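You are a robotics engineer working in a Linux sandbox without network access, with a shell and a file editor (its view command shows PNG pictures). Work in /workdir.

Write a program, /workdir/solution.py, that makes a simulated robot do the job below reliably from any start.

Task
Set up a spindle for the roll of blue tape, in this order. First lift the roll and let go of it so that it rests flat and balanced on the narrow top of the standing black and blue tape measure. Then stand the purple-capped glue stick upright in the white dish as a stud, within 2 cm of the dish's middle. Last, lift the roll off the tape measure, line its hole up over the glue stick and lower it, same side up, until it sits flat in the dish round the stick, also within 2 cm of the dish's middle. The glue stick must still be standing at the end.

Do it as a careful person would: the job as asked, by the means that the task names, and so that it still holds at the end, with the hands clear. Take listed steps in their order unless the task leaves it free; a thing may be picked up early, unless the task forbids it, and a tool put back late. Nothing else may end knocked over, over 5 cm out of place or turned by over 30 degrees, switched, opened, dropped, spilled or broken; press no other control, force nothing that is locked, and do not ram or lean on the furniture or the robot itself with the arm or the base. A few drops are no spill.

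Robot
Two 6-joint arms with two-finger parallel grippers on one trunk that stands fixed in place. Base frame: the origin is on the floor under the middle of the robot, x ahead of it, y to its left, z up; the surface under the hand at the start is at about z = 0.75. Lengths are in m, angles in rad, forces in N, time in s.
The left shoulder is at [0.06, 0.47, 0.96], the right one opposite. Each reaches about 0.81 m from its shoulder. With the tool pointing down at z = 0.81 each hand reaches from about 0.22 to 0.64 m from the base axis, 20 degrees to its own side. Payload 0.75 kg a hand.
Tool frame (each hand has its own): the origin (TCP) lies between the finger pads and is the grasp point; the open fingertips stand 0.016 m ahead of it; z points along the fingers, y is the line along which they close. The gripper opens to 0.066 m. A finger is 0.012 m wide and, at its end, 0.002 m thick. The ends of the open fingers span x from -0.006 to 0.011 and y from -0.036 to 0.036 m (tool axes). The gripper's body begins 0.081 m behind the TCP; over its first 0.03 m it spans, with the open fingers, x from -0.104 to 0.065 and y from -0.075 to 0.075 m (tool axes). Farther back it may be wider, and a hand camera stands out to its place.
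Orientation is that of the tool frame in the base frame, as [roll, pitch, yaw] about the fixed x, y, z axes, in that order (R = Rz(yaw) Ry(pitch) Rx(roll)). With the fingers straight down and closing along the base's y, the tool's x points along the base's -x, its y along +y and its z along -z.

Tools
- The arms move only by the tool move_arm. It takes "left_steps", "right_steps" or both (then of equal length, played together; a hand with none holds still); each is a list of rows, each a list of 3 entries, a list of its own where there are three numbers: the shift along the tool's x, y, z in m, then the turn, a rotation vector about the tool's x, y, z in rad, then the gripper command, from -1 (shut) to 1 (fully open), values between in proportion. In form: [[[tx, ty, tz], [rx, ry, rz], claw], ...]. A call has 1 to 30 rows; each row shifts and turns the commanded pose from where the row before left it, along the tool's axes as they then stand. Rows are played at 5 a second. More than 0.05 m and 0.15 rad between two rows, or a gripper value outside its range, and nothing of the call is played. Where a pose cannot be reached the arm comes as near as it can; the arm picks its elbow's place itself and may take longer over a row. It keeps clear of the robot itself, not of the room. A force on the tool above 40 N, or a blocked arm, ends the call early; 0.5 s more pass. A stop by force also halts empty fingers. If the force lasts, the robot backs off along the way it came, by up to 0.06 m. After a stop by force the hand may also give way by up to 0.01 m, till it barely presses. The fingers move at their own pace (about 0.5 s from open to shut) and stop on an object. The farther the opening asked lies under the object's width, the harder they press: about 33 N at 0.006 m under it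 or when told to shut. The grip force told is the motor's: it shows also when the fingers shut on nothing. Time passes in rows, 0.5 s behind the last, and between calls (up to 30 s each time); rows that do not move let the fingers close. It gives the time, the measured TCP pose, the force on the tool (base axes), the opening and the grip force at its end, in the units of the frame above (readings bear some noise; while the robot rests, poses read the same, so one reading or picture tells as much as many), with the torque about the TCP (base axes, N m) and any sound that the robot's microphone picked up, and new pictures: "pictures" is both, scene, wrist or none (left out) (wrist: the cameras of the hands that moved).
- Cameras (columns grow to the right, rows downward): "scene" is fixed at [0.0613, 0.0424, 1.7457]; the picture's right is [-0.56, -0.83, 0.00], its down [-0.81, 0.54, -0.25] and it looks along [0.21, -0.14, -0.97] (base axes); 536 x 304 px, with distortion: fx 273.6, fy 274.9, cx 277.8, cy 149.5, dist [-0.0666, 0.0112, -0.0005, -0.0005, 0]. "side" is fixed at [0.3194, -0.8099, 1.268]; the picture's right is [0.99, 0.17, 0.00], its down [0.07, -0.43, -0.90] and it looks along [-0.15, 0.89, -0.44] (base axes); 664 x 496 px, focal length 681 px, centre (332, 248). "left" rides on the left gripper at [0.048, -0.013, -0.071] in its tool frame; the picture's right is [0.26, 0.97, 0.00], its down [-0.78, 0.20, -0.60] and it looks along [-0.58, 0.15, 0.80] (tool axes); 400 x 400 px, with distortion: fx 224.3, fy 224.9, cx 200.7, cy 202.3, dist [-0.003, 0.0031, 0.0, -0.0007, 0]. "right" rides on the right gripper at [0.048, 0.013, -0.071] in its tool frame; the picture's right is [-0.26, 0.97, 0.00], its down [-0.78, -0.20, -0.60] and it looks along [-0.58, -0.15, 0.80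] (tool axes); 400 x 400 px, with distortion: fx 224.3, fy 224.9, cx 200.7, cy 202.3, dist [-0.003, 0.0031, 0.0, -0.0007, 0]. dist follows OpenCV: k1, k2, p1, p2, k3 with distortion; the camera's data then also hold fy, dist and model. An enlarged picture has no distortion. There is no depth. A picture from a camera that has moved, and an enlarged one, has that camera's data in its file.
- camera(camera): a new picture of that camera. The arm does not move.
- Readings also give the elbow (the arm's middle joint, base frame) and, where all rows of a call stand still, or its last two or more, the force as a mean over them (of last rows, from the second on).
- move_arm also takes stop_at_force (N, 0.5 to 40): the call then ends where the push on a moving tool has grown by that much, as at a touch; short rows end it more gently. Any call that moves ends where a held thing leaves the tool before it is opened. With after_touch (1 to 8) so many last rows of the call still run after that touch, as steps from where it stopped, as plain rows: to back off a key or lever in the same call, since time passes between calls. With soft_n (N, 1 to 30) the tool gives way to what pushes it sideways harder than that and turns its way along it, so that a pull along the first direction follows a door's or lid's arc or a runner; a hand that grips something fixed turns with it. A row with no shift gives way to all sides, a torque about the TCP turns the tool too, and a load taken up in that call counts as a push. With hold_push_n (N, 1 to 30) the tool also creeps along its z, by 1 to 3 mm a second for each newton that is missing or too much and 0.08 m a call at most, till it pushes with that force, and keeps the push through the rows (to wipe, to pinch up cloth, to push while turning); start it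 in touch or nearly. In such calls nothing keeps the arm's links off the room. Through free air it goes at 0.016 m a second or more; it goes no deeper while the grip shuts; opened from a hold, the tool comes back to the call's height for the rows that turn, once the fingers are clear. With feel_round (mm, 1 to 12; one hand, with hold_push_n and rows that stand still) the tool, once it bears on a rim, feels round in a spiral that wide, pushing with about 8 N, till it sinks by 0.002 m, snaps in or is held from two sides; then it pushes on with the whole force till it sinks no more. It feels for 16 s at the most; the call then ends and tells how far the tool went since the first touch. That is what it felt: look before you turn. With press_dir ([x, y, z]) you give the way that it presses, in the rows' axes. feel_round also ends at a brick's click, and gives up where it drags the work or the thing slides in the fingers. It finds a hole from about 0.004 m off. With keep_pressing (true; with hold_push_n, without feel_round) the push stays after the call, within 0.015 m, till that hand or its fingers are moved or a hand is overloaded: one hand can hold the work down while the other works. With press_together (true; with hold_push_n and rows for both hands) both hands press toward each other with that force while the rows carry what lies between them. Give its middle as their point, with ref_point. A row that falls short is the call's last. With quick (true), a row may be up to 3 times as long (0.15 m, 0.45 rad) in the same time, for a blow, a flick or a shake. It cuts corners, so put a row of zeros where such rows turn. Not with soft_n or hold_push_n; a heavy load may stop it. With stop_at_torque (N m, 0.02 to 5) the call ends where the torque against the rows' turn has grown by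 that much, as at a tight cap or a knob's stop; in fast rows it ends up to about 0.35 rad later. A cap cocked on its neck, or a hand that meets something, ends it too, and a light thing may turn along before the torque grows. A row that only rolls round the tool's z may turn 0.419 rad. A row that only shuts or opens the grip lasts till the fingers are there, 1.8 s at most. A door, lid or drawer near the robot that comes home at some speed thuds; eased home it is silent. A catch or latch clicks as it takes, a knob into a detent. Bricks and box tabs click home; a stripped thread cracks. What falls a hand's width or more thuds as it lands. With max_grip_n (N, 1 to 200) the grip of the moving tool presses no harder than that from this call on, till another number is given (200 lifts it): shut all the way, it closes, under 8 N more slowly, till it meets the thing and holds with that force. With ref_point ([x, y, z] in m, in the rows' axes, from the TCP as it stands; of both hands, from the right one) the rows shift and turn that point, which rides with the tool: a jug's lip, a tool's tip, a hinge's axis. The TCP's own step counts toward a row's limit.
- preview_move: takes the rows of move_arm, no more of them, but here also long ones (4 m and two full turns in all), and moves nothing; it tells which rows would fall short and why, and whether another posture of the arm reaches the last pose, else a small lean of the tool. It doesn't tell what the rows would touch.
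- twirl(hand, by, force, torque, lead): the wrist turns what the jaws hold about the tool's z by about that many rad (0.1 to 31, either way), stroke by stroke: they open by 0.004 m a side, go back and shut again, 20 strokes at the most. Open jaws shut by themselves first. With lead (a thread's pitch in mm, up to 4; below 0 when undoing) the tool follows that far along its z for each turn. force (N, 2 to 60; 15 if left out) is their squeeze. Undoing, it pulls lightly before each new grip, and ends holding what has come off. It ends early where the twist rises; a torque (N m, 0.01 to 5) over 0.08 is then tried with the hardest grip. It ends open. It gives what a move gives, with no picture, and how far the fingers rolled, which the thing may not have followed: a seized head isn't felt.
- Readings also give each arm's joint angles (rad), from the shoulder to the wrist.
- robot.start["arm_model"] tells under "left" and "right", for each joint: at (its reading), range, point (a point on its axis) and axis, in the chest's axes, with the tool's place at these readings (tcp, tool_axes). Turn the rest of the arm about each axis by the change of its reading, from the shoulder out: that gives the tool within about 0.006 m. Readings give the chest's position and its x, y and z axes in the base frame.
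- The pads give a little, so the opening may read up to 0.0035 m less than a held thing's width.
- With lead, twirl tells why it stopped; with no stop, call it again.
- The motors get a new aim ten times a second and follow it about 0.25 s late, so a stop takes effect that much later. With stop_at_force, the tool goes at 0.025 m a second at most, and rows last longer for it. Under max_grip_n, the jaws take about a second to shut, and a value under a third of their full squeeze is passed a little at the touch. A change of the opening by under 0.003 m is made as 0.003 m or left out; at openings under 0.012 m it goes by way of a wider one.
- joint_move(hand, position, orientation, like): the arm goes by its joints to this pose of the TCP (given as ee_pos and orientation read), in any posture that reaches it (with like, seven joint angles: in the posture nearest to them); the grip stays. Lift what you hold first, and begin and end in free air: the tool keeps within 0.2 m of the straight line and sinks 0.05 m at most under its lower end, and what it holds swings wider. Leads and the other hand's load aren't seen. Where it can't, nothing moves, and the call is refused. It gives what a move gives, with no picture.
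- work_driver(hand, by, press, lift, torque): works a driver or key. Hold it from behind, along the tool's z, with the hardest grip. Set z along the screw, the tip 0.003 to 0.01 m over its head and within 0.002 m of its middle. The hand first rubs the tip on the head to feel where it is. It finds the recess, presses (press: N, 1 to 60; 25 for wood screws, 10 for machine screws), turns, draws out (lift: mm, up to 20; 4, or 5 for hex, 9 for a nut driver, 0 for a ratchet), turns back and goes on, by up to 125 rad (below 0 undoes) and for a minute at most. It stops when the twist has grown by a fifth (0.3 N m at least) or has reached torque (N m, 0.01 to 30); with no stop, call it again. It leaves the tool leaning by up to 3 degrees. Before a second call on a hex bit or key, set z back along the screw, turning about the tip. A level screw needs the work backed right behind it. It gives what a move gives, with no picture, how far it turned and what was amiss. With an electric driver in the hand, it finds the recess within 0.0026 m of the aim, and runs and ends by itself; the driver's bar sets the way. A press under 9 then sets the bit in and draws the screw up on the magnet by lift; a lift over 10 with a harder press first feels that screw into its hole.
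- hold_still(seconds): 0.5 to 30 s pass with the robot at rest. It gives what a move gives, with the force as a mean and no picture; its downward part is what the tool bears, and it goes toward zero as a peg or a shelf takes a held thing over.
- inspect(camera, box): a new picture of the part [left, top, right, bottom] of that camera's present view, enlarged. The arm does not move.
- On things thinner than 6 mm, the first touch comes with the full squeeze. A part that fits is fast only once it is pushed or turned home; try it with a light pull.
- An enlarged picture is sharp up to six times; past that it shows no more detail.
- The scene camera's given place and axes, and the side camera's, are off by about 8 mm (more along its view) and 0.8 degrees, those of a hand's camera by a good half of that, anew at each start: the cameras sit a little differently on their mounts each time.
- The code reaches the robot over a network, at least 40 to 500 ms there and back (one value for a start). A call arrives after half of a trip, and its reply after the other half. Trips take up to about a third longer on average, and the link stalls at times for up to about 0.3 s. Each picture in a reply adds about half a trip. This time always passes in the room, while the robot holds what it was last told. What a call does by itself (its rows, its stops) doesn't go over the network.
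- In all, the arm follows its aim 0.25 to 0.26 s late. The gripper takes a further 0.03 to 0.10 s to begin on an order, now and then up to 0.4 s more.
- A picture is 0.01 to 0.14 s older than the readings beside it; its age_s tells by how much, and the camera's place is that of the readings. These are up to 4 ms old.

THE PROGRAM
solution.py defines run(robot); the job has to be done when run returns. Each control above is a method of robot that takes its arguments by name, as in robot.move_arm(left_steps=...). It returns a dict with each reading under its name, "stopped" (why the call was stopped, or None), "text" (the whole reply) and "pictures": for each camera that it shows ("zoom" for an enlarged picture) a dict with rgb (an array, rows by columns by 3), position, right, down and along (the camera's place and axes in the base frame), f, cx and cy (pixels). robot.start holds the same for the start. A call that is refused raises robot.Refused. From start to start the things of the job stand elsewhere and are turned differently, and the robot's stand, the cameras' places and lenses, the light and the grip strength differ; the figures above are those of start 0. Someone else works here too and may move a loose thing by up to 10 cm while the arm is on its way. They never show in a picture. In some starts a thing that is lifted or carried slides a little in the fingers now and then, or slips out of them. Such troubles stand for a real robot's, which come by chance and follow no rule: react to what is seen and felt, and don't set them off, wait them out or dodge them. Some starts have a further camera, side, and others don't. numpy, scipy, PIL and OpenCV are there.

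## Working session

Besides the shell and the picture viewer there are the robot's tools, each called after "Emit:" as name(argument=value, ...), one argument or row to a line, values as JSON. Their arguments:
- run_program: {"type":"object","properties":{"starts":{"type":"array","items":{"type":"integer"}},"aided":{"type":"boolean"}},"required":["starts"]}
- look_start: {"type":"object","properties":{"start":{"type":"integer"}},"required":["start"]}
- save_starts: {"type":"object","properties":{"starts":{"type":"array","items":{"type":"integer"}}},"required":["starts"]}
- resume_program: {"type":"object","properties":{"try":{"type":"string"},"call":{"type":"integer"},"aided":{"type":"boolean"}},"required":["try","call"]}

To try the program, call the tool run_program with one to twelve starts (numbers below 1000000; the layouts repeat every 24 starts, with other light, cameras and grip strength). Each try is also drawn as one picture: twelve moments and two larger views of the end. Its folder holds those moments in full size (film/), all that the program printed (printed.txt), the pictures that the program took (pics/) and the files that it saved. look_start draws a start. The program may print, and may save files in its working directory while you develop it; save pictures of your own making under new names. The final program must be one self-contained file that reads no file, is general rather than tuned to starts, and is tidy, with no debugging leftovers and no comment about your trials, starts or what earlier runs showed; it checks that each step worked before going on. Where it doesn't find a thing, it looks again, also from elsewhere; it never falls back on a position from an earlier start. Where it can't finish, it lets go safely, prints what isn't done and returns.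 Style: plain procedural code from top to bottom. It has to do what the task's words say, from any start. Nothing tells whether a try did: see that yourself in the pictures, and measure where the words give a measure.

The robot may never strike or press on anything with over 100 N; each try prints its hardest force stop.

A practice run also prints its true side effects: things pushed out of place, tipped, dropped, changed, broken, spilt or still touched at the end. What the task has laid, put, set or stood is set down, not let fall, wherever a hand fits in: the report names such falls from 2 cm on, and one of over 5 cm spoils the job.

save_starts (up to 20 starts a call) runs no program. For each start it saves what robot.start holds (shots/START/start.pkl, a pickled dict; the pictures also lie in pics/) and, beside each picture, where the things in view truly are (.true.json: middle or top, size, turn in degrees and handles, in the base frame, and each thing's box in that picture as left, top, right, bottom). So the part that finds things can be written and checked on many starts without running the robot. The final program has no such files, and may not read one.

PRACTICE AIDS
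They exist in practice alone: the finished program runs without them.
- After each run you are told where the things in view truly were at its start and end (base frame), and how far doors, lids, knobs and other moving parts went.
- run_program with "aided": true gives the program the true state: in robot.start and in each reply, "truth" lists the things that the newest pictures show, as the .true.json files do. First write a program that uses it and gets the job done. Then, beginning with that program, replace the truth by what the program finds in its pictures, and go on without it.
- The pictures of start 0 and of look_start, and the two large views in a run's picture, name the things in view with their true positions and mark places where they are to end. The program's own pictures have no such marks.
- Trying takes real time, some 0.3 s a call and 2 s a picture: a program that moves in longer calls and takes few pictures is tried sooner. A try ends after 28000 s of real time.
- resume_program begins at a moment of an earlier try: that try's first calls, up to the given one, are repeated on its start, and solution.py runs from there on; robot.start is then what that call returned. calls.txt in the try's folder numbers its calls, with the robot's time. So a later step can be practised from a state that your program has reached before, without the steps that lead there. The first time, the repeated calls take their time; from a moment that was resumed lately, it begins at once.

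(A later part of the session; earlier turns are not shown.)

```bash
cd /workdir && cat mk.sh && cat ed.py && wc -l src/*.py && cat src/a_see.py
```

```text
#!/bin/bash
cd /workdir; if [ "$1" = final ]; then cat src/a_see.py src/b_act.py > solution.py; else cat src/a_see.py src/b_act.py src/dev.py > solution.py; fi
python3 -m pyflakes solution.py 2>/dev/null; python3 -c "import ast;ast.parse(open('solution.py').read())"
import re
def rd(f): return open('src/'+f).read()
def wr(f,s): open('src/'+f,'w').write(s)
def setfn(s,name,new):
    """replace top-level function"""
    m=re.search(r'^def '+name+r'\(.*?(?=^\S|\Z)',s,flags=re.S|re.M)
    i=s.index('def '+name+'(');
    m=re.compile(r'\n\n\n(?=\S)|\n\Z').search(s,i)
    return s[:i]+new.strip('\n')+s[m.start():] if new else s[:i]+s[m.end():]
def rep(s,a,b):
    assert s.count(a)==1,(s.count(a),a)
    return s.replace(a,b)
  316 src/a_see.py
  565 src/b_act.py
   65 src/dev.py
   13 src/probe.py
  959 total
"""Set up a spindle: the roll onto the tape measure, the glue stick into the dish, the roll over the stick.

Things are found by colour and measured by fitting their known outlines to the pictures. The hand cameras
also measure the bend (how far the true hand lies from its readings) and how a thing sits in the fingers.
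Poses are 4 x 4 matrices. A belief is (bend, pose of a thing, covariance of the two).
"""
import cv2
import numpy as np
from scipy.ndimage import gaussian_filter1d
from scipy.spatial.distance import cdist
from scipy.spatial.transform import Rotation

ROLL, MEASURE, STICK, DISH = 'roll', 'tape measure', 'glue stick', 'dish'
TABLE = 0.75
DISH_FLOOR = TABLE + 0.0075
MEASURE_TOP = TABLE + 0.0665
STEPS = ((ROLL, MEASURE), (STICK, DISH), (ROLL, STICK))
HALF_HEIGHT = {ROLL: 0.0095, MEASURE: 0.033, STICK: 0.0485, DISH: 0.012}
WIDTH = {ROLL: 0.061, STICK: 0.024}
SHOULDER = {'left': np.array([0.06, 0.47, 0.96]), 'right': np.array([0.06, -0.47, 0.96])}
WRIST = 0.2  # from the wrist's middle to the grasp point
PLATFORM_EDGE = (0.18, 0.832)  # x and z of the edge of the robot's own platform, which the arm keeps clear of
GOOD_FIT = 0.55
UP = np.array([0.0, 0.0, 1.0])
EYE = np.eye(4)
inv, norm = np.linalg.inv, np.linalg.norm


# ---------------------------------------------------------------- geometry

def frame(position=(0, 0, 0), turn=(0, 0, 0)):
    pose = np.zeros(np.shape(turn)[:-1] + (4, 4)) + EYE
    pose[..., :3, :3] = Rotation.from_rotvec(turn).as_matrix()
    pose[..., :3, 3] = position
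    return pose


def nudged(pose, change):
    """The pose shifted by change[:3] and turned by change[3:] about its own origin."""
    result = frame(turn=change[..., 3:]) @ pose
    result[..., :3, 3] = pose[:3, 3] + change[..., :3]
    return result


def raised(pose, height):
    return frame(height * UP) @ pose


def moved_to(pose, place):
    """The pose, slid along the table to the place."""
    return frame((place - pose)[:3, 3] * (1, 1, 0)) @ pose


def carried(pose, points):
    return points @ pose[..., :3, :3].swapaxes(-1, -2) + pose[..., None, :3, 3]


def tilt(pose):
    return np.degrees(np.arccos(np.clip(pose[2, 2], -1, 1)))


def apart(a, b):
    return norm(a[:2, 3] - b[:2, 3])


def grid(*axes):
    return np.stack(np.meshgrid(*axes, indexing='ij'), -1).reshape(-1, len(axes))


def spread(bend=(0, 0), shift=(0, 0, 0), turn=(0, 0, 0)):
    """A belief's covariance from the bend's shift and turn and the thing's shifts and turns (mm and degrees)."""
    deviation = np.r_[np.repeat(bend, 3), shift, turn] * np.tile(np.repeat([0.001, np.pi / 180], 3), 2)
    return np.diag(deviation ** 2 + 1e-12)


# ---------------------------------------------------------------- shapes
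# A shape lists convex parts from back to front: (corner points, colour, sign, side). The sign is 1 where the
# colour lies inside the part's outline, -1 where it lies outside, and 0 for a part that only hides others.
# A part with a side shows only from that direction; a part with no colour is left out of the search.

def lathe(*rings, corners=48):
    """A round body from (radius, height) pairs in mm."""
    angle = np.arange(corners) * 2 * np.pi / corners
    return np.concatenate([np.c_[r * np.cos(angle), r * np.sin(angle), np.full(corners, z)] for r, z in rings]) / 1000


def measure_shape():
    """The tape measure: an arched case, a blue disc on each side, a belt clip and a blue slider on its +x shoulder."""
    angle = np.arange(0, 201, 10)
    radius = np.interp(angle, range(0, 201, 20), [36, 34.7, 35.8, 34.4, 32.7, 31.4, 31.6, 32.8, 33, 32.7, 36.4])
    arch = np.c_[radius * np.cos(np.radians(angle)) - 1.7, radius * np.sin(np.radians(angle))]
    profile = np.r_[arch, [(-35.8, -28.9), (-33.2, -33), (32.6, -33), (35.9, -25.2)]]
    layers = ((0.962, -15.6), (1, -13.4), (1, 13.4), (0.962, 15.6))
    shape = [(np.concatenate([np.insert(size * profile, 1, y, axis=1) for size, y in layers]) / 1000, 'dark', 1, None)]
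    for side in (-1, 1):
        disc = carried(frame((-0.0018, 0, 0.0008), (-side * np.pi / 2, 0, 0)), lathe((26.4, 15.6), (25.9, 18.7)))
        shape.append((disc, None, 1, np.array([0, side, 0])))
    shape.append((grid((-11.3, 10.5), (18, 20), (-19.5, 26.5)) / 1000, None, 0, None))
    oval = 1000 * lathe((1, 0), corners=24)
    oval = np.sign(oval) * abs(oval) ** 0.7
    slider = np.r_[oval * (9.4, 7.2, 0), oval * (8.5, 8, 0) + 2.5 * UP] / 1000
    shoulder = frame((0.0212, 0, 0.0261), (0, 0.63, 0))
    return shape + [(carried(shoulder, slider), 'blue', 1, shoulder[:3, 2])]


def finger(side, gap, *depths):
    """Cross-sections of a finger at these depths behind its tip, in the tool frame."""
    tip = np.array([(6, 0, 16), (-4, 0, 16), (6, 1.6, 16), (-4, 1.6, 16)]) / 1000
    taper = np.array([(8.8, 2.9, -30), (-10.4, 2.9, -30), (5.7, 13.9, -30), (-10.4, 13.9, -30)]) / 30
    return (np.concatenate([tip + taper * depth for depth in depths]) + (0, gap / 2, 0)) * (1, side, 1)


CAP = ((8.9, 48.5), (11.4, 47), (12.4, 45.2), (12.5, 42), (12.4, 10.2))
SHAPES = {
    ROLL: [(lathe((31, -9.5), (31, 9.5)), None, 1, None), (lathe((31, 9.5)), 'blue', 1, None),
           (lathe((20.4, 9.5)), 'blue', -1, None)],
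    MEASURE: measure_shape(),
    STICK: [(lathe(*CAP, (12.45, -48.5)), None, 0, None), (lathe(*CAP), 'purple', 1, None)],
    DISH: [(lathe((54.2, 12), (55, 10.7), (53.8, 9.1), (41.8, -5), (35, -12)), 'white', 1, None)],
}
FALLEN_STICK = [(SHAPES[STICK][0][0], 'white', 1, None), SHAPES[STICK][1]]


def fallen(pose):
    return tilt(pose) > 45


def shape_of(name, pose):
    return FALLEN_STICK if name == STICK and fallen(pose) else SHAPES[name]


def body(name, pose):
    return carried(pose, SHAPES[name][0][0])


# ---------------------------------------------------------------- pictures
# A view is a picture with its camera at base @ bend @ mount, and a mask of the pixels that nothing known hides.

def project(view, points):
    return view['f'] * points[..., :2] / np.maximum(points[..., 2:], 0.005) + (view['cx'] - 0.5, view['cy'] - 0.5)


def sample(image, pixels):
    pixels = pixels.astype(np.float32)
    return cv2.remap(image, pixels[..., 0], pixels[..., 1], cv2.INTER_LINEAR)


def warmth(rgb, colour=None):
    """High on the wooden table, lower on white, black and blue; for purple, low on purple alone."""
    return np.log(rgb + 8) @ ((-1, 2, -1) if colour == 'purple' else (1, 0, -1))


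def colour_map(rgb, colour):
    """How well each pixel has the named colour, from 0 to 1."""
    def ramp(value, none, full):
        return np.clip((value - none) / (full - none), 0, 1)

    red, green, blue = np.log(rgb + 8).transpose(2, 0, 1)
    if colour == 'blue':
        return ramp(blue - red, 0, 0.5) * ramp(green - red, -0.15, 0.1)
    if colour == 'purple':
        return ramp(np.minimum(red, blue) - green, 0.05, 0.3)
    shade = ramp(rgb.mean(2), 35, 90) if colour == 'white' else ramp(rgb.mean(2), 220, 120)
    return ramp(red - blue, 0.8, 0.35) * shade


def camera_pose(picture):
    axes = np.column_stack([picture['right'], picture['down'], picture['along']])
    return frame(picture['position'], Rotation.from_matrix(axes).as_rotvec())


def to_camera(view, bend):
    return inv(view['base'] @ bend @ view['mount'])


def silhouette(view, points):
    hull = cv2.convexHull(np.round(project(view, points)).astype(np.int32))
    return cv2.fillConvexPoly(np.zeros_like(view['free']), hull, 1)


def without(free, mask, margin):
    return free & (1 - cv2.dilate(mask, np.ones((2 * margin + 1,) * 2, np.uint8)))


def cover(view, name, seen):
    """Mark what a thing hides; `seen` is its pose before the camera."""
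    mask = silhouette(view, body(name, seen))
    if name == ROLL:
        rims = [silhouette(view, carried(seen, lathe((17, z)))) for z in (-9.5, 9.5)]
        mask &= 1 - (rims[0] & rims[1])
    view['free'] = without(view['free'], mask, 4)


# ---------------------------------------------------------------- finding and measuring

def faces(seen, points, side):
    """Whether a part that shows from one side only has that side toward the camera."""
    ray = inv(seen)[..., :3, 3] - points.mean(0)
    return side is None or ray @ side > 0.15 * norm(ray, axis=-1)


def likeness(view, shape, seen):
    """For many poses before the camera: how well the parts' colours end at their outlines."""
    angle = np.arange(12) * np.pi / 6
    ways = np.c_[np.cos(angle), np.sin(angle)]
    margin = (0.003 * view['f'] / np.maximum(seen[:, 2, 3], 0.05) + 0.7)[:, None, None] * ways
    total = np.ones(len(seen))
    for points, colour, sign, side in shape:
        if colour:
            image = colour_map(view['rgb'], colour)
            pixels = project(view, carried(seen, points[::1 + len(points) // 40]))
            rim = np.take_along_axis(pixels, (pixels @ ways.T).argmax(1)[..., None], 1)
            contrast = sign * (sample(image, rim - margin) - sample(image, rim + margin))
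            shown = (sample(view['free'], rim).T * faces(seen, points, side)).T
            total *= np.maximum(np.where(shown, contrast, 0.3 * (side is not None)).mean(1), 0)
    return total


def candidates(view, bend, shape, rests, spots):
    """The three likeliest poses of a shape that lies in one of the given ways at one of the given spots."""
    points, colour = shape[-1][:2]
    world = to_camera(view, bend)
    size = norm(points.std(0)) * view['f'] / max(world[2] @ (*spots.mean(0), TABLE, 1), 0.1)
    hint = cv2.GaussianBlur(colour_map(view['rgb'], colour) * view['free'], (0, 0), 0.7 * size)
    poses, scores = [], []
    for rest in rests:
        trial = np.repeat(rest[None], len(spots), 0)
        trial[:, :2, 3] = spots
        trial = trial[sample(hint, project(view, carried(world @ trial, points.mean(0)[None])))[:, 0] > 0.08]
        if len(trial):
            poses.extend(trial)
            scores.extend(likeness(view, shape, world @ trial))
    best = []
    for i in np.argsort(scores)[::-1]:
        if len(best) == 3 or scores[i] < 0.03:
            break
        if all(apart(poses[i], pose) > 0.015 for pose in best):
            best.append(poses[i])
    return best


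def outline(view, seen, points, spacing):
    """Evenly spread points on a convex part's outline, with their outward normals in the picture."""
    pixels = project(view, carried(seen, points))
    hull = cv2.convexHull(pixels.astype(np.float32), returnPoints=False)[:, 0]
    hull = np.r_[hull, hull[0]]
    sides = np.diff(pixels[hull], axis=0)
    length = norm(sides, axis=1) + 1e-9
    way = np.r_[0, np.cumsum(length)]
    spots = np.linspace(0, way[-1], int(np.clip(way[-1] / spacing, 12, 300)), endpoint=False)
    i = np.searchsorted(way, spots, 'right') - 1
    share = ((spots - way[i]) / length[i])[:, None]
    return points[hull[i]] * (1 - share) + points[hull[i + 1]] * share, sides[i, ::-1] * (1, -1) / length[i, None]


def edge_offsets(view, pixels, normals, reach, colour, sign):
    """How far along each normal the clearest step from cool to warm lies; nan where there is none."""
    steps = np.arange(-reach - 4, reach + 4.01, 0.5)
    lines = pixels[:, None] + normals[:, None] * steps[:, None]
    colours = sample(view['rgb'], lines)
    slope = 2 * norm(gaussian_filter1d(colours, 2, axis=1, order=1), axis=2)
    warming = 2 * sign * gaussian_filter1d(warmth(colours, colour), 2.5, axis=1, order=1)
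    score = (np.sqrt(slope) * warming * sample(view['free'], lines) / (1 + (steps / reach) ** 2))[:, 8:-8]
    rows = np.arange(len(pixels))
    near = score.argmax(1)[:, None] + np.arange(3, 14)
    best = near[rows, slope[rows[:, None], near].argmax(1)]
    before, peak, after = (slope[rows, best + i] for i in (-1, 0, 1))
    offset = steps[best] + 0.25 * (before - after) / np.minimum(before - 2 * peak + after, -1e-6)
    return np.where((score.max(1) > 0.02) & (peak >= np.maximum(before, after)), offset, np.nan)


def match_outlines(view, shape, seen, reach, spacing):
    """The visible outline points of a shape, their normals, and the pixels of the edges found for them."""
    free, matches = view['free'], [np.zeros((0, 7))]
    core = silhouette(view, carried(seen, shape[0][0]))
    for points, colour, sign, side in reversed(shape):
        if sign:
            shown = free if faces(seen, points, side) else without(free, core, 1)
            spots, normals = outline(view, seen, points, spacing)
            pixels = project(view, carried(seen, spots))
            edges = pixels + normals * edge_offsets(view, pixels, normals, reach, colour, sign)[:, None]
            matches.append(np.c_[spots, normals, edges][sample(shown, pixels[None])[0] > 0])
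        free = without(free, silhouette(view, carried(seen, points)), 2)
    return np.split(np.concatenate(matches), [3, 5], axis=1)


def fit(view, shape, belief, least=35):
    """Update a belief from a picture. Also gives the share of the visible outline points that lie on edges,
    counted out of no fewer than `least`."""
    bend, pose, covariance = belief
    prior = inv(covariance)

    def seen(change):
        return to_camera(view, nudged(bend, change[..., :6])) @ nudged(pose, change[..., 6:])

    def refine(change, reach):
        mm = 0.001 * view['f'] / max(seen(change)[2, 3], 0.05)
        for width in np.maximum(reach * mm * np.array([1, 0.8, 0.5, 0.3, 0.2, 0.1]), 3):
            spots, normals, edges = match_outlines(view, shape, seen(change), width, 1.5 * mm)
            visible, found = len(spots), ~np.isnan(edges[:, 0])
            if found.sum() < 12:
                return belief, 0.0
            for _ in range(3):
                trials = seen(change + 1e-6 * np.eye(13, 12, -1))
                misses = ((project(view, carried(trials, spots)) - edges) * normals).sum(2)[:, found]
                miss, slopes = misses[0], (misses[1:] - misses[0]) / 1e-6
                weight = 1 / (1 + (4 * miss / width) ** 2) / (mm + 1) ** 2
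                information = slopes * weight @ slopes.T + prior
                change = change - np.linalg.solve(information, slopes @ (weight * miss) + prior @ change)
        share = (abs(miss) < 0.3 * mm + 0.5).sum() / max(visible, least)
        return (nudged(bend, change[:6]), nudged(pose, change[6:]), inv(information)), share

    guesses = np.random.default_rng(0).normal(size=(4000, 12)) @ np.linalg.cholesky(covariance).T
    likeliest = guesses[likeness(view, shape, seen(guesses)).argmax()]
    results = [refine(np.zeros(12), 1.5), refine(np.zeros(12), 6), refine(likeliest, 3)]
    return max(results, key=lambda result: result[1])
```

```bash
cd /workdir && cat src/b_act.py
```

```text
# ---------------------------------------------------------------- moving
# The arm lags behind its commands, so every move is reckoned from the latest reading.

def tool(w, hand):
    reading = w['reading']
    return frame(reading[f'{hand}_ee_pos'], Rotation.from_euler('xyz', reading[f'{hand}_orientation']).as_rotvec())


def holding(w, hand):
    return w['held'] is not None and w['hand'] == hand


def feel_grasp(w, hand):
    name = w['held']
    if holding(w, hand) and abs(w['reading'][f'{hand}_finger_gap'] - WIDTH[name]) > 0.008:
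        w['held'] = None
        raise RuntimeError(f'the {name} is not in the fingers')


def move(w, hand, goal, pace=0.025):
    """Command the difference between the goal and the reading. Gives what is still left of it."""
    now = tool(w, hand)
    shift = goal[:3, 3] - now[:3, 3]
    turn = Rotation.from_matrix(now[:3, :3].T @ goal[:3, :3]).as_rotvec()
    count = min(30, 1 + int(max(norm(shift) / pace, norm(turn) / 0.1)))
    rows = [[(shift @ (now @ frame(turn=turn * i / count))[:3, :3] / count).tolist(), (turn / count).tolist(),
             w['claw'][hand]] for i in range(count)]
    w['reading'] = w['robot'].move_arm(**{f'{hand}_steps': rows})
    feel_grasp(w, hand)
    return goal[:3, 3] - tool(w, hand)[:3, 3]


def creep(w, hand, goal, drop, pull):
    """One step down that also takes up a share of the sideways miss, the outward part of it by the wrist alone.
    False if it meets more than the joints' friction, which is learnt from the steps that go freely."""
    now = tool(w, hand)
    miss = pull * (goal - now)[:3, 3] * (1, 1, 0)
    outward = frame(turn=bearing(hand, now) * UP)[:3, 0]
    swing = np.cross(outward, UP) * (miss @ outward) / WRIST
    short = -move(w, hand, nudged(now, np.r_[miss - drop * UP, swing]), pace=0.006)[2]
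    push = w['reading'][f'{hand}_wrist_force'][2]
    if drop > 0.003 and short < 0.25 * drop:
        w['friction'].append(push)
    return push < max(np.percentile(w['friction'], 75), w['friction'][-1]) + 3.5


def height_over(w, hand, goal):
    return tool(w, hand)[2, 3] - goal[2, 3]


def set_claw(w, hand, claw):
    w['claw'][hand] = claw
    w['reading'] = w['robot'].move_arm(**{f'{hand}_steps': [[[0, 0, 0], [0, 0, 0], claw]] * 3})
    return w['reading'][f'{hand}_finger_gap']


def safe_level(w, hand, pose):
    """The pose, raised if need be so that the hand and its load clear everything on the table."""
    points = np.r_[HAND, body(w['held'], w['grasp'])] if holding(w, hand) else HAND
    return raised(pose, max(0, TABLE + 0.125 - carried(pose, points)[:, 2].min()))


def rise(w, hand):
    """Go straight up to the safe level, in short steps while the joints' friction turns round."""
    start = tool(w, hand)
    height = safe_level(w, hand, start)[2, 3] - start[2, 3]
    for _ in range(25):
        risen = height_over(w, hand, start)
        if risen > height - 0.008:
            return
        move(w, hand, raised(start, min(height, risen + np.clip(risen, 0.004, 0.02))), pace=0.01)
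    raise RuntimeError(f'the {hand} arm does not rise')


def bearing(hand, pose):
    """The direction from a hand's shoulder to a pose."""
    return np.arctan2(*(pose[:2, 3] - SHOULDER[hand][:2])[::-1])


def twist(hand, pose):
    """How far a tool pose is turned on the wrist."""
    return np.angle(complex(pose[1, 1], -pose[0, 1]) / np.exp(1j * bearing(hand, pose)))


def wrist(pose):
    return pose[:3, 3] - WRIST * pose[:3, 2]


def within_reach(hand, pose):
    """The pose, drawn toward the shoulder if need be."""
    arm = wrist(pose) - SHOULDER[hand]
    beyond = max(0, 1 - np.sqrt(0.6 ** 2 - arm[2] ** 2) / norm(arm[:2]))
    return frame(-beyond * arm * (1, 1, 0)) @ pose


def travel(w, hand, goal):
    """Go to a pose at or above the safe level; a long turn goes by way of the straight wrist."""
    rise(w, hand)
    now, way = tool(w, hand), [goal]
    if abs(twist(hand, goal) - twist(hand, now)) > 1.8:
        way = [nudged(pose, np.r_[0, 0, 0, -twist(hand, pose) * UP]) for pose in (now, goal)] + way
    for pose in way:
        pose = within_reach(hand, safe_level(w, hand, pose))
        for _ in range(4):
            if norm(move(w, hand, pose)) < 0.02:
                break
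        else:
            raise RuntimeError(f'the {hand} arm does not get where it should')


def park_others(w, busy=None):
    for hand, shoulder in SHOULDER.items():
        goal = frame((0.3, 0.5 * np.sign(shoulder[1]), 1.03), (0, np.pi, 0))
        if hand != busy and norm(tool(w, hand)[:3, 3] - goal[:3, 3]) > 0.04:
            travel(w, hand, goal)


# ---------------------------------------------------------------- looking

def snap(w, camera, points=None, margin=0.015):
    """A view without distortion: all that the camera sees, or enlarged round the given points."""
    lens = w['robot'].start['pictures'][camera]
    on_hand = camera in SHOULDER
    view = dict(lens, base=tool(w, camera) if on_hand else camera_pose(lens), mount=w['mount'].get(camera, EYE))
    whole = np.array(lens['rgb'].shape[1::-1])
    middle = half = whole / 2
    if points is not None:
        points = carried(to_camera(view, w['bend'].get(camera, EYE)), points)
        pixels = project(view, points)
        size = np.ptp(pixels, axis=0) / 2 + margin * lens['f'] / max(points[:, 2].mean(), 0.01)
        half = half * np.clip((size / half).max(), 1 / 6, 1)
        middle = np.clip((pixels.min(0) + pixels.max(0)) / 2, half, whole - half)
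    box = np.round(np.r_[middle - half, middle + half]).astype(int).tolist()
    picture = w['robot'].inspect(camera=camera, box=box)['pictures']['zoom']
    rgb = picture['rgb'].astype(np.float32)
    view.update(picture, rgb=rgb, free=np.pad(np.ones_like(rgb[2:-2, 2:-2, 0], np.uint8), 2))
    if on_hand:
        view['base'] = camera_pose(picture) @ inv(w['given mount'][camera])
        for side in (-1, 1):
            points = carried(inv(view['mount']), finger(side, w['reading'][f'{camera}_finger_gap'], 0, 0.06))
            view['free'] = without(view['free'], silhouette(view, points), 4)
    return view


def look(w, camera, points=None, margin=0.015):
    """Like snap, with what the hand's load hides marked too."""
    view = snap(w, camera, points, margin)
    if holding(w, camera):
        cover(view, w['held'], inv(view['mount']) @ w['grasp'])
    return view


def look_out(w, hand, across):
    """Hold a hand camera over the table, this far to the hand's own side."""
    park_others(w, hand)
    travel(w, hand, frame((0.28, across * np.sign(SHOULDER[hand][1]), 1.03), (0, np.pi + 0.25, 0)))


def calibrate(w, hand):
    """Find the hand camera's true place on the hand from the fingertips, seen against the bare table."""
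    for across, claw in grid((0.3, 0.2, 0.4, 0.1), (1, 0.2)).tolist():
        look_out(w, hand, across)
        gap = set_claw(w, hand, claw)
        shape = [(finger(side, gap, 0, 0.02), 'dark', 1, None) for side in (-1, 1)]
        shape += [(finger(side, gap, 0.018, 0.05), None, 0, None) for side in (-1, 1)]
        view = snap(w, hand, carried(tool(w, hand), np.r_[shape[0][0], shape[1][0]]), 0.008)
        view.update(base=EYE, free=np.ones_like(view['free']))
        belief, share = fit(view, shape, (EYE, EYE, spread(shift=(10, 10, 10))))
        if share > 0.85:
            w['mount'][hand] = inv(belief[1]) @ w['given mount'][hand]
            w['bend'][hand] = EYE
            set_claw(w, hand, 1)
            return
    raise RuntimeError(f'the {hand} fingertips cannot be made out')


def resting_poses(name):
    """The ways in which a thing may lie, in groups that differ only by a turn about the vertical."""
    turns = [frame(turn=turn * UP) for turn in np.arange(0, 2 * np.pi, 0.3)]
    upright = frame((TABLE + HALF_HEIGHT[name]) * UP)
    if name == MEASURE:
        return [turns @ upright]
    if name == STICK:
        return [[upright], turns @ frame((TABLE + WIDTH[name] / 2) * UP, (0, np.pi / 2, 0))]
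    return [[upright], [raised(upright, MEASURE_TOP - TABLE)]] if name == ROLL else [[upright]]


def first_belief(w, camera, name, pose):
    bend = w['bend'].get(camera, EYE)
    doubt = (8, 0.8) if camera not in SHOULDER else (8, 2.5) if bend is EYE else (6, 1.5)
    if name in WIDTH and DISH in w['pose'] and apart(pose, w['pose'][DISH]) < 0.03 and pose[2, 3] < MEASURE_TOP:
        pose = raised(pose, DISH_FLOOR - TABLE)
    lean = 2 if pose[2, 3] > MEASURE_TOP else 0.3
    return bend, pose, spread(doubt, (10, 10, 0.5), (lean, lean, 10 if name == MEASURE or fallen(pose) else 0))


def search(w, camera, view, name, spots):
    """Look for a thing in a view and check the candidates in enlarged ones. Gives a belief, or None."""
    bend, best, best_share = w['bend'].get(camera, EYE), None, GOOD_FIT - 0.04
    for rests in resting_poses(name):
        shape = shape_of(name, rests[0])
        for rough in candidates(view, bend, shape, rests, spots) if best_share < 0.85 else ():
            close = look(w, camera, body(name, rough), 0.03)
            near = rough[:2, 3] + grid(*[np.arange(-0.04, 0.041, 0.003)] * 2)
            for pose in candidates(close, bend, shape, rests, near):
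                belief, share = fit(close, shape, first_belief(w, camera, name, pose))
                if share > best_share + 0.04:
                    best, best_share = belief, share
            if best_share > 0.7:
                break
    if best:
        w['pose'][name] = best[1]
    return best


def survey(w):
    """Find all things that lie on the table: from the fixed cameras, and what these miss from the hands."""
    spots = grid(np.arange(0.15, 0.65, 0.005), np.arange(-0.65, 0.65, 0.005))
    names = [name for name in (DISH, STICK, ROLL, MEASURE) if name != w['held']]
    missing = list(names)
    lookouts = [(camera, None) for camera in ('scene', 'side') if camera in w['robot'].start['pictures']]
    for camera, across in lookouts + [(hand, across) for across in (0.1, 0.35) for hand in SHOULDER]:
        if across:
            look_out(w, camera, across)
        else:
            park_others(w)
        view = look(w, camera)
        if camera == 'scene':
            w['overview'] = view
        for name in names:
            if name == MEASURE and name in w['pose'] and ROLL in names and w['pose'][ROLL][2, 3] > MEASURE_TOP:
                w['pose'][name] = moved_to(w['pose'][name], w['pose'][ROLL])
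            elif not search(w, camera, view, name, spots):
                continue
            missing = [other for other in missing if other != name]
            if name == ROLL:
                cover(view, name, to_camera(view, w['bend'].get(camera, EYE)) @ w['pose'][name])
        if not missing:
            return
    raise RuntimeError(f'the {missing[0]} is not to be found')


def locate(w, hand, name):
    """Find a thing near its last known place with the hand camera. Gives a belief, or None."""
    spots = w['pose'][name][:2, 3] + grid(*[np.arange(-0.14, 0.14, 0.004)] * 2)
    belief = search(w, hand, look(w, hand), name, spots)
    if belief:
        w['bend'][hand], w['looked from'] = belief[0], tool(w, hand)
    return belief


def follow(w, hand, name, belief):
    """Update a belief from where the hand is now, if the picture shows the thing. Also gives the fit's share."""
    bend, pose, covariance = belief
    way = norm(tool(w, hand)[:3, 3] - w['looked from'][:3, 3])
    belief = bend, pose, covariance + spread((0.5 + 10 * way, 0.15 + 3 * way))
    better, share = fit(look(w, hand, body(name, pose)), shape_of(name, pose), belief, least=18)
    if share > GOOD_FIT:
        belief = better
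    w['bend'][hand], w['pose'][name], w['looked from'] = belief[0], belief[1], tool(w, hand)
    return belief, share


def check_grasp(w, hand):
    """Measure how the held thing sits in the fingers. False if the picture does not show it clearly."""
    name = w['held']
    view = snap(w, hand, body(name, tool(w, hand) @ w['bend'][hand] @ w['grasp']), 0.01)
    belief, share = fit(dict(view, base=EYE), SHAPES[name], (EYE, w['grasp'], spread(shift=(4, 0.5, 4), turn=(1, 8, 0))))
    if share > GOOD_FIT:
        w['grasp'] = belief[1]
    return share > GOOD_FIT


def confirm(w, hand, names, place):
    """Measure the things that should now stand one round the other at this place."""
    poses = {name: moved_to(w['pose'][name], place) for name in names}
    view = snap(w, hand, np.concatenate([body(name, pose) for name, pose in poses.items()]))
    for name, pose in poses.items():
        belief, share = fit(view, SHAPES[name], (w['bend'][hand], pose, spread((1, 0.3), (6, 6, 3), (4, 4, 0))))
        if share < GOOD_FIT:
            raise RuntimeError(f'the {name} is not where it should be')
        w['pose'][name] = belief[1]
        cover(view, name, to_camera(view, belief[0]) @ belief[1])


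# ---------------------------------------------------------------- planning

HAND = np.concatenate([finger(side, 0.066, *np.arange(0, 0.09, 0.01)) for side in (-1, 1)] + [
    grid(np.linspace(-0.104, 0.065, 12), np.linspace(-0.075, 0.075, 11), [-0.081]),
    grid([0.03, 0.05, 0.07], np.linspace(-0.035, 0.035, 5), [-0.06])])


def planned_grasp(name, lean):
    """How a thing is to sit in the fingers so that they lean outward by `lean` when it is upright."""
    along = 0.0035 if name == ROLL else 0.015 if lean > np.pi / 4 else 0
    return frame((0.001, 0, 0.01), (0, np.pi + lean, 0)) @ frame(-along * UP)


def tool_for(place, heading, grasp):
    """The tool pose that holds a thing with its middle at the place and its axis along the place's."""
    pose = frame(turn=heading * UP) @ frame(turn=(0, np.pi, 0))
    axis = pose[:3, :3] @ grasp[:3, 2]
    turn = np.cross(axis, place[:3, 2])
    pose = frame(turn=turn * np.arctan2(norm(turn), axis @ place[:3, 2]) / max(norm(turn), 1e-9)) @ pose
    pose[:3, 3] = place[:3, 3] - pose[:3, :3] @ grasp[:3, 3]
    return pose


def best_heading(w, hand, name, grasp, place):
    """The cost and the heading of the easiest way for a hand to hold a thing at this place."""
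    others = [body(other, pose)[::2] for other, pose in w['pose'].items()
              if other not in (name, w['held']) and apart(pose, place) > 0.025]
    obstacles = np.concatenate(others + [[(0, 0, 0)]])
    headings = bearing(hand, place) + np.radians(np.arange(-90, 91, 10))
    options = []
    for heading in [np.arctan2(place[1, 2], place[0, 2])] if fallen(place) else headings:
        pose = tool_for(place, heading, grasp)
        stretch = [norm(wrist(pose) + height * UP - SHOULDER[hand]) for height in (0, TABLE + 0.19 - pose[2, 3])]
        strain = np.interp(stretch, (0, 0.2, 0.22, 0.55, 0.58, 2), (40, 1, 0, 0, 0.9, 300)).max()
        points = carried(pose, HAND)
        room = np.maximum(cdist(points[:, :2], obstacles[:, :2]), points[:, 2:] - obstacles[:, 2]).min()
        off_platform = (points[:, ::2] - PLATFORM_EDGE).max(1).min()
        crowding = 150 * max(0, 0.02 - room) + 300 * max(0, 0.008 - off_platform)
        options.append((abs(twist(hand, pose)) + strain + crowding, heading))
    return min(options)


def best_plan(w, name, target):
    """The cost, hand and grasp for carrying a thing to the target in one go."""
    options = []
    for hand in SHOULDER:
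        for lean in np.radians((60, 65, 70) if fallen(w['pose'][name]) else np.arange(0, 26, 5)):
            grasp = planned_grasp(name, lean)
            cost = sum(best_heading(w, hand, name, grasp, place)[0] for place in (w['pose'][name], target))
            options.append((cost + 2 * lean, hand, grasp))
    return min(options, key=lambda option: option[0])


def relay_spot(w, name):
    """A bare place on the table that both hands reach."""
    view = w['overview']
    spots = grid(np.arange(0.27, 0.45, 0.02), np.arange(-0.12, 0.13, 0.02), [TABLE])
    patch = lathe(*[(radius, 0) for radius in range(5, 56, 5)])
    wood = sample(warmth(view['rgb']), project(view, carried(to_camera(view, EYE), spots[:, None] + patch)))
    clutter = np.median(wood) - np.percentile(wood, 1, axis=1)
    room = cdist(spots[:, :2], [pose[:2, 3] for other, pose in w['pose'].items() if other != name]).min(1)
    stretch = cdist(spots[:, :2], [shoulder[:2] for shoulder in SHOULDER.values()]).max(1)
    cost = 3 * np.maximum(clutter, 0.3) + 20 * np.maximum(0.15 - room, 0) + 10 * np.maximum(stretch - 0.54, 0)
    return frame(spots[cost.argmin()] + HALF_HEIGHT[name] * UP)


def seat(w, name, base):
    """Where a thing is to rest on its base. The roll lies level a little toward the tape measure's slider."""
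    pose = w['pose'][base]
    if base == MEASURE:
        return frame((*pose[:2, 3] + 0.003 * pose[:2, 0], MEASURE_TOP + HALF_HEIGHT[name]))
    return frame((*pose[:2, 3], DISH_FLOOR + HALF_HEIGHT[name]))


def in_place(w, name, base, slack):
    pose, place = w['pose'][name], seat(w, name, base)
    return w['held'] != name and apart(pose, place) < slack and abs(pose - place)[2, 3] < 0.011 and tilt(pose) < 7


def progress(w):
    """How many of the steps the survey bears out."""
    if not in_place(w, STICK, DISH, 0.025):
        return int(in_place(w, ROLL, MEASURE, 0.025))
    return 2 + in_place(w, ROLL, STICK, 0.025)


# ---------------------------------------------------------------- handling

def sink(w, hand, goal, height):
    """Go down through free air to this height over the goal."""
    for _ in range(12):
        left = height_over(w, hand, goal) - height
        if left < 0.003:
            return
        if norm(move(w, hand, raised(goal, height + max(0, left - 0.02)), pace=0.01)) > 0.03:
            break
    raise RuntimeError(f'the {hand} arm does not get where it should')


def line_up(w, hand, goal, entry):
    """Sink in short steps till the hand is right over the goal, staying above the height `entry`."""
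    for _ in range(10):
        miss = (goal - tool(w, hand))[:2, 3]
        if norm(miss) < 0.0015 and abs(miss @ goal[:2, 1]) < 0.0006:
            return
        if height_over(w, hand, goal) < entry + 0.004:
            break
        creep(w, hand, goal, 0.0015, pull=0.8)
    if norm(miss) > 0.003 or abs(miss @ goal[:2, 1]) > 0.0013:
        raise RuntimeError('the hand does not line up')


def lower(w, hand, goal, pull, beyond=0.0):
    """Creep down to the goal, or that far beyond it. False if the hand meets something before."""
    aim = height_over(w, hand, goal)
    while (height := height_over(w, hand, goal)) > 0.001 - beyond:
        drop = min(height + beyond, 0.012 if height > 0.018 else 0.0035)
        aim -= drop
        if aim < height - 0.045 or not creep(w, hand, goal, drop, pull):
            return False
    return True


def approach(w, name, target):
    """Bring the best hand for the carry over a thing, wherever it now lies. Gives hand, grasp and belief."""
    for _ in range(3):
        expected = w['pose'][name]
        cost, hand, grasp = best_plan(w, name, target)
        if cost > 3:
            cost, hand, grasp = best_plan(w, name, relay_spot(w, name))
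        print(f'{name} by {hand} cost {cost:.2f} lean {180 - tilt(grasp):.0f}')
        park_others(w, hand)
        heading = best_heading(w, hand, name, grasp, expected)[1]
        travel(w, hand, raised(tool_for(expected, heading, grasp), 0.125))
        belief = locate(w, hand, name)
        if not belief:
            break
        if apart(belief[1], expected) < 0.035 and belief[1][:3, 2] @ expected[:3, 2] > 0.8:
            return hand, grasp, belief
    raise RuntimeError(f'the {name} is not where it was')


def pick(w, name, target):
    hand, grasp, belief = approach(w, name, target)
    heading = best_heading(w, hand, name, grasp, belief[1])[1]
    entry = 0.055 if name == STICK and not fallen(belief[1]) else 0.016

    def goal():
        return tool_for(w['pose'][name], heading, grasp) @ inv(w['bend'][hand])

    for height in (0.04, 0.018):
        sink(w, hand, goal(), entry + height)
        belief, share = follow(w, hand, name, belief)
        if share < GOOD_FIT:
            raise RuntimeError(f'the {name} is not where it was')
    line_up(w, hand, goal(), entry)
    if not lower(w, hand, goal(), pull=0.3):
        raise RuntimeError(f'the fingers do not pass the {name}')
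    set_claw(w, hand, -1)
    w['held'], w['hand'], w['grasp'] = name, hand, inv(tool(w, hand) @ belief[0]) @ belief[1]
    feel_grasp(w, hand)
    check_grasp(w, hand)
    rise(w, hand)
    check_grasp(w, hand)


def viewpoint(w, hand, pose, point, spot):
    """The tool pose, shifted so that its camera sees the point at this spot of its picture."""
    camera = pose @ w['bend'][hand] @ w['mount'][hand]
    ray = camera[:3, :3] @ (*spot, 1)
    return frame(point - camera[:3, 3] - ray * (point[2] - camera[2, 3]) / ray[2]) @ pose


def size_up(w, hand, base, above):
    """Measure the base past the load, from both sides of the pose above it. Gives a belief."""
    expected, belief = w['pose'][base], None
    across, up = (0.2, 0.4) if base == DISH else (0.55, 0.55)
    for side in (-1, 1, -1):
        sight = carried(w['pose'][base], SHAPES[base][1 if base == STICK else 0][0]).mean(0)
        travel(w, hand, viewpoint(w, hand, safe_level(w, hand, above), sight, (side * across, -up)))
        if belief:
            belief, share = follow(w, hand, base, belief)
            if share > GOOD_FIT:
                return belief
        check_grasp(w, hand)
        belief = locate(w, hand, base)
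        if belief and (apart(belief[1], expected) > 0.04 or fallen(belief[1])):
            break
    raise RuntimeError(f'the {base} is not where it was')


def put(w, base):
    """Set the held thing down on its base, or with no base on a relay spot."""
    name, hand = w['held'], w['hand']
    place = seat(w, name, base) if base else relay_spot(w, name)
    heading = best_heading(w, hand, name, w['grasp'], place)[1]
    entry = 2 * HALF_HEIGHT[STICK] if base == STICK else 0.002

    def goal():
        return tool_for(seat(w, name, base) if base else place, heading, w['grasp']) @ inv(w['bend'][hand])

    belief = size_up(w, hand, base, raised(goal(), entry + 0.06)) if base else None
    travel(w, hand, raised(goal(), entry + 0.06))
    sighted = not base
    for height in (0.05, 0.035, 0.022, 0.012):
        sink(w, hand, goal(), entry + height)
        check_grasp(w, hand)
        if base:
            belief, share = follow(w, hand, base, belief)
            sighted = share > GOOD_FIT or (sighted and base == STICK)
    if not sighted:
        raise RuntimeError(f'the {base} is not where it was')
    if base:
        line_up(w, hand, goal(), entry)
    if lower(w, hand, goal(), pull=0.4, beyond=0.012) or height_over(w, hand, goal()) > 0.009:
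        raise RuntimeError(f'the {name} does not come to rest where it should')
    creep(w, hand, goal(), -0.004, pull=0)
    print(f'touch at {1000 * height_over(w, hand, goal()):.1f}')
    w['pose'][name] = tool(w, hand) @ w['bend'][hand] @ w['grasp']
    w['held'] = None
    set_claw(w, hand, 1)
    rise(w, hand)
    confirm(w, hand, {DISH: (STICK, DISH), STICK: (STICK, ROLL, DISH)}.get(base, (name,)), w['pose'][name])
    print(f"{name} put on {base}: off {1000 * (w['pose'][name] - (seat(w, name, base) if base else place))[:3, 3]} mm, tilt {tilt(w['pose'][name]):.1f}")


def transfer(w, name, base):
    """Carry a thing to its base, or to a relay spot if the hand does not reach there. True if it is on its base."""
    if w['held'] is None:
        pick(w, name, seat(w, name, base))
    direct = w['held'] == name and best_heading(w, w['hand'], name, w['grasp'], seat(w, name, base))[0] < 3
    put(w, base if direct and tilt(w['grasp']) > 135 else None)
    if base == STICK and not in_place(w, name, DISH, 0.016):
        return False
    return in_place(w, name, base, 0.008 if base == DISH else 0.012)


def attempt(w, action, *arguments):
    """Do something that may go wrong. Gives its result, or None after saying what went wrong."""
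    try:
        return action(w, *arguments)
    except (RuntimeError, w['robot'].Refused) as trouble:
        print(f'Setback: {trouble}.')
        for hand in SHOULDER:
            if w['claw'][hand] < 1 and not holding(w, hand):
                set_claw(w, hand, 1)


def work(w):
    """Look at the table and go on with the first step that is still open. True once none is left."""
    for hand in SHOULDER:
        if hand not in w['bend']:
            calibrate(w, hand)
    survey(w)
    if progress(w) < w['done']:
        print('DEMOTED', w['done'], progress(w))
    w['done'] = min(w['done'], progress(w))
    if w['done'] == len(STEPS):
        return True
    w['done'] += transfer(w, *STEPS[w['done']])
    return False


def run(robot):
    w = dict(robot=robot, reading=robot.start, claw=dict.fromkeys(SHOULDER, 1), bend={}, pose={}, held=None,
             friction=[6.0], done=0)
    w['given mount'] = {hand: inv(tool(w, hand)) @ camera_pose(robot.start['pictures'][hand]) for hand in SHOULDER}
    w['mount'] = dict(w['given mount'])
    for _ in range(12):
        if attempt(w, work):
            print('The spindle is set up.')
            return
    for _ in range(3):
        if w['held']:
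            attempt(w, put, None)
    attempt(w, park_others)
    for name, base in STEPS[w['done']:]:
        print(f'Not done: putting the {name} on the {base}.')
```

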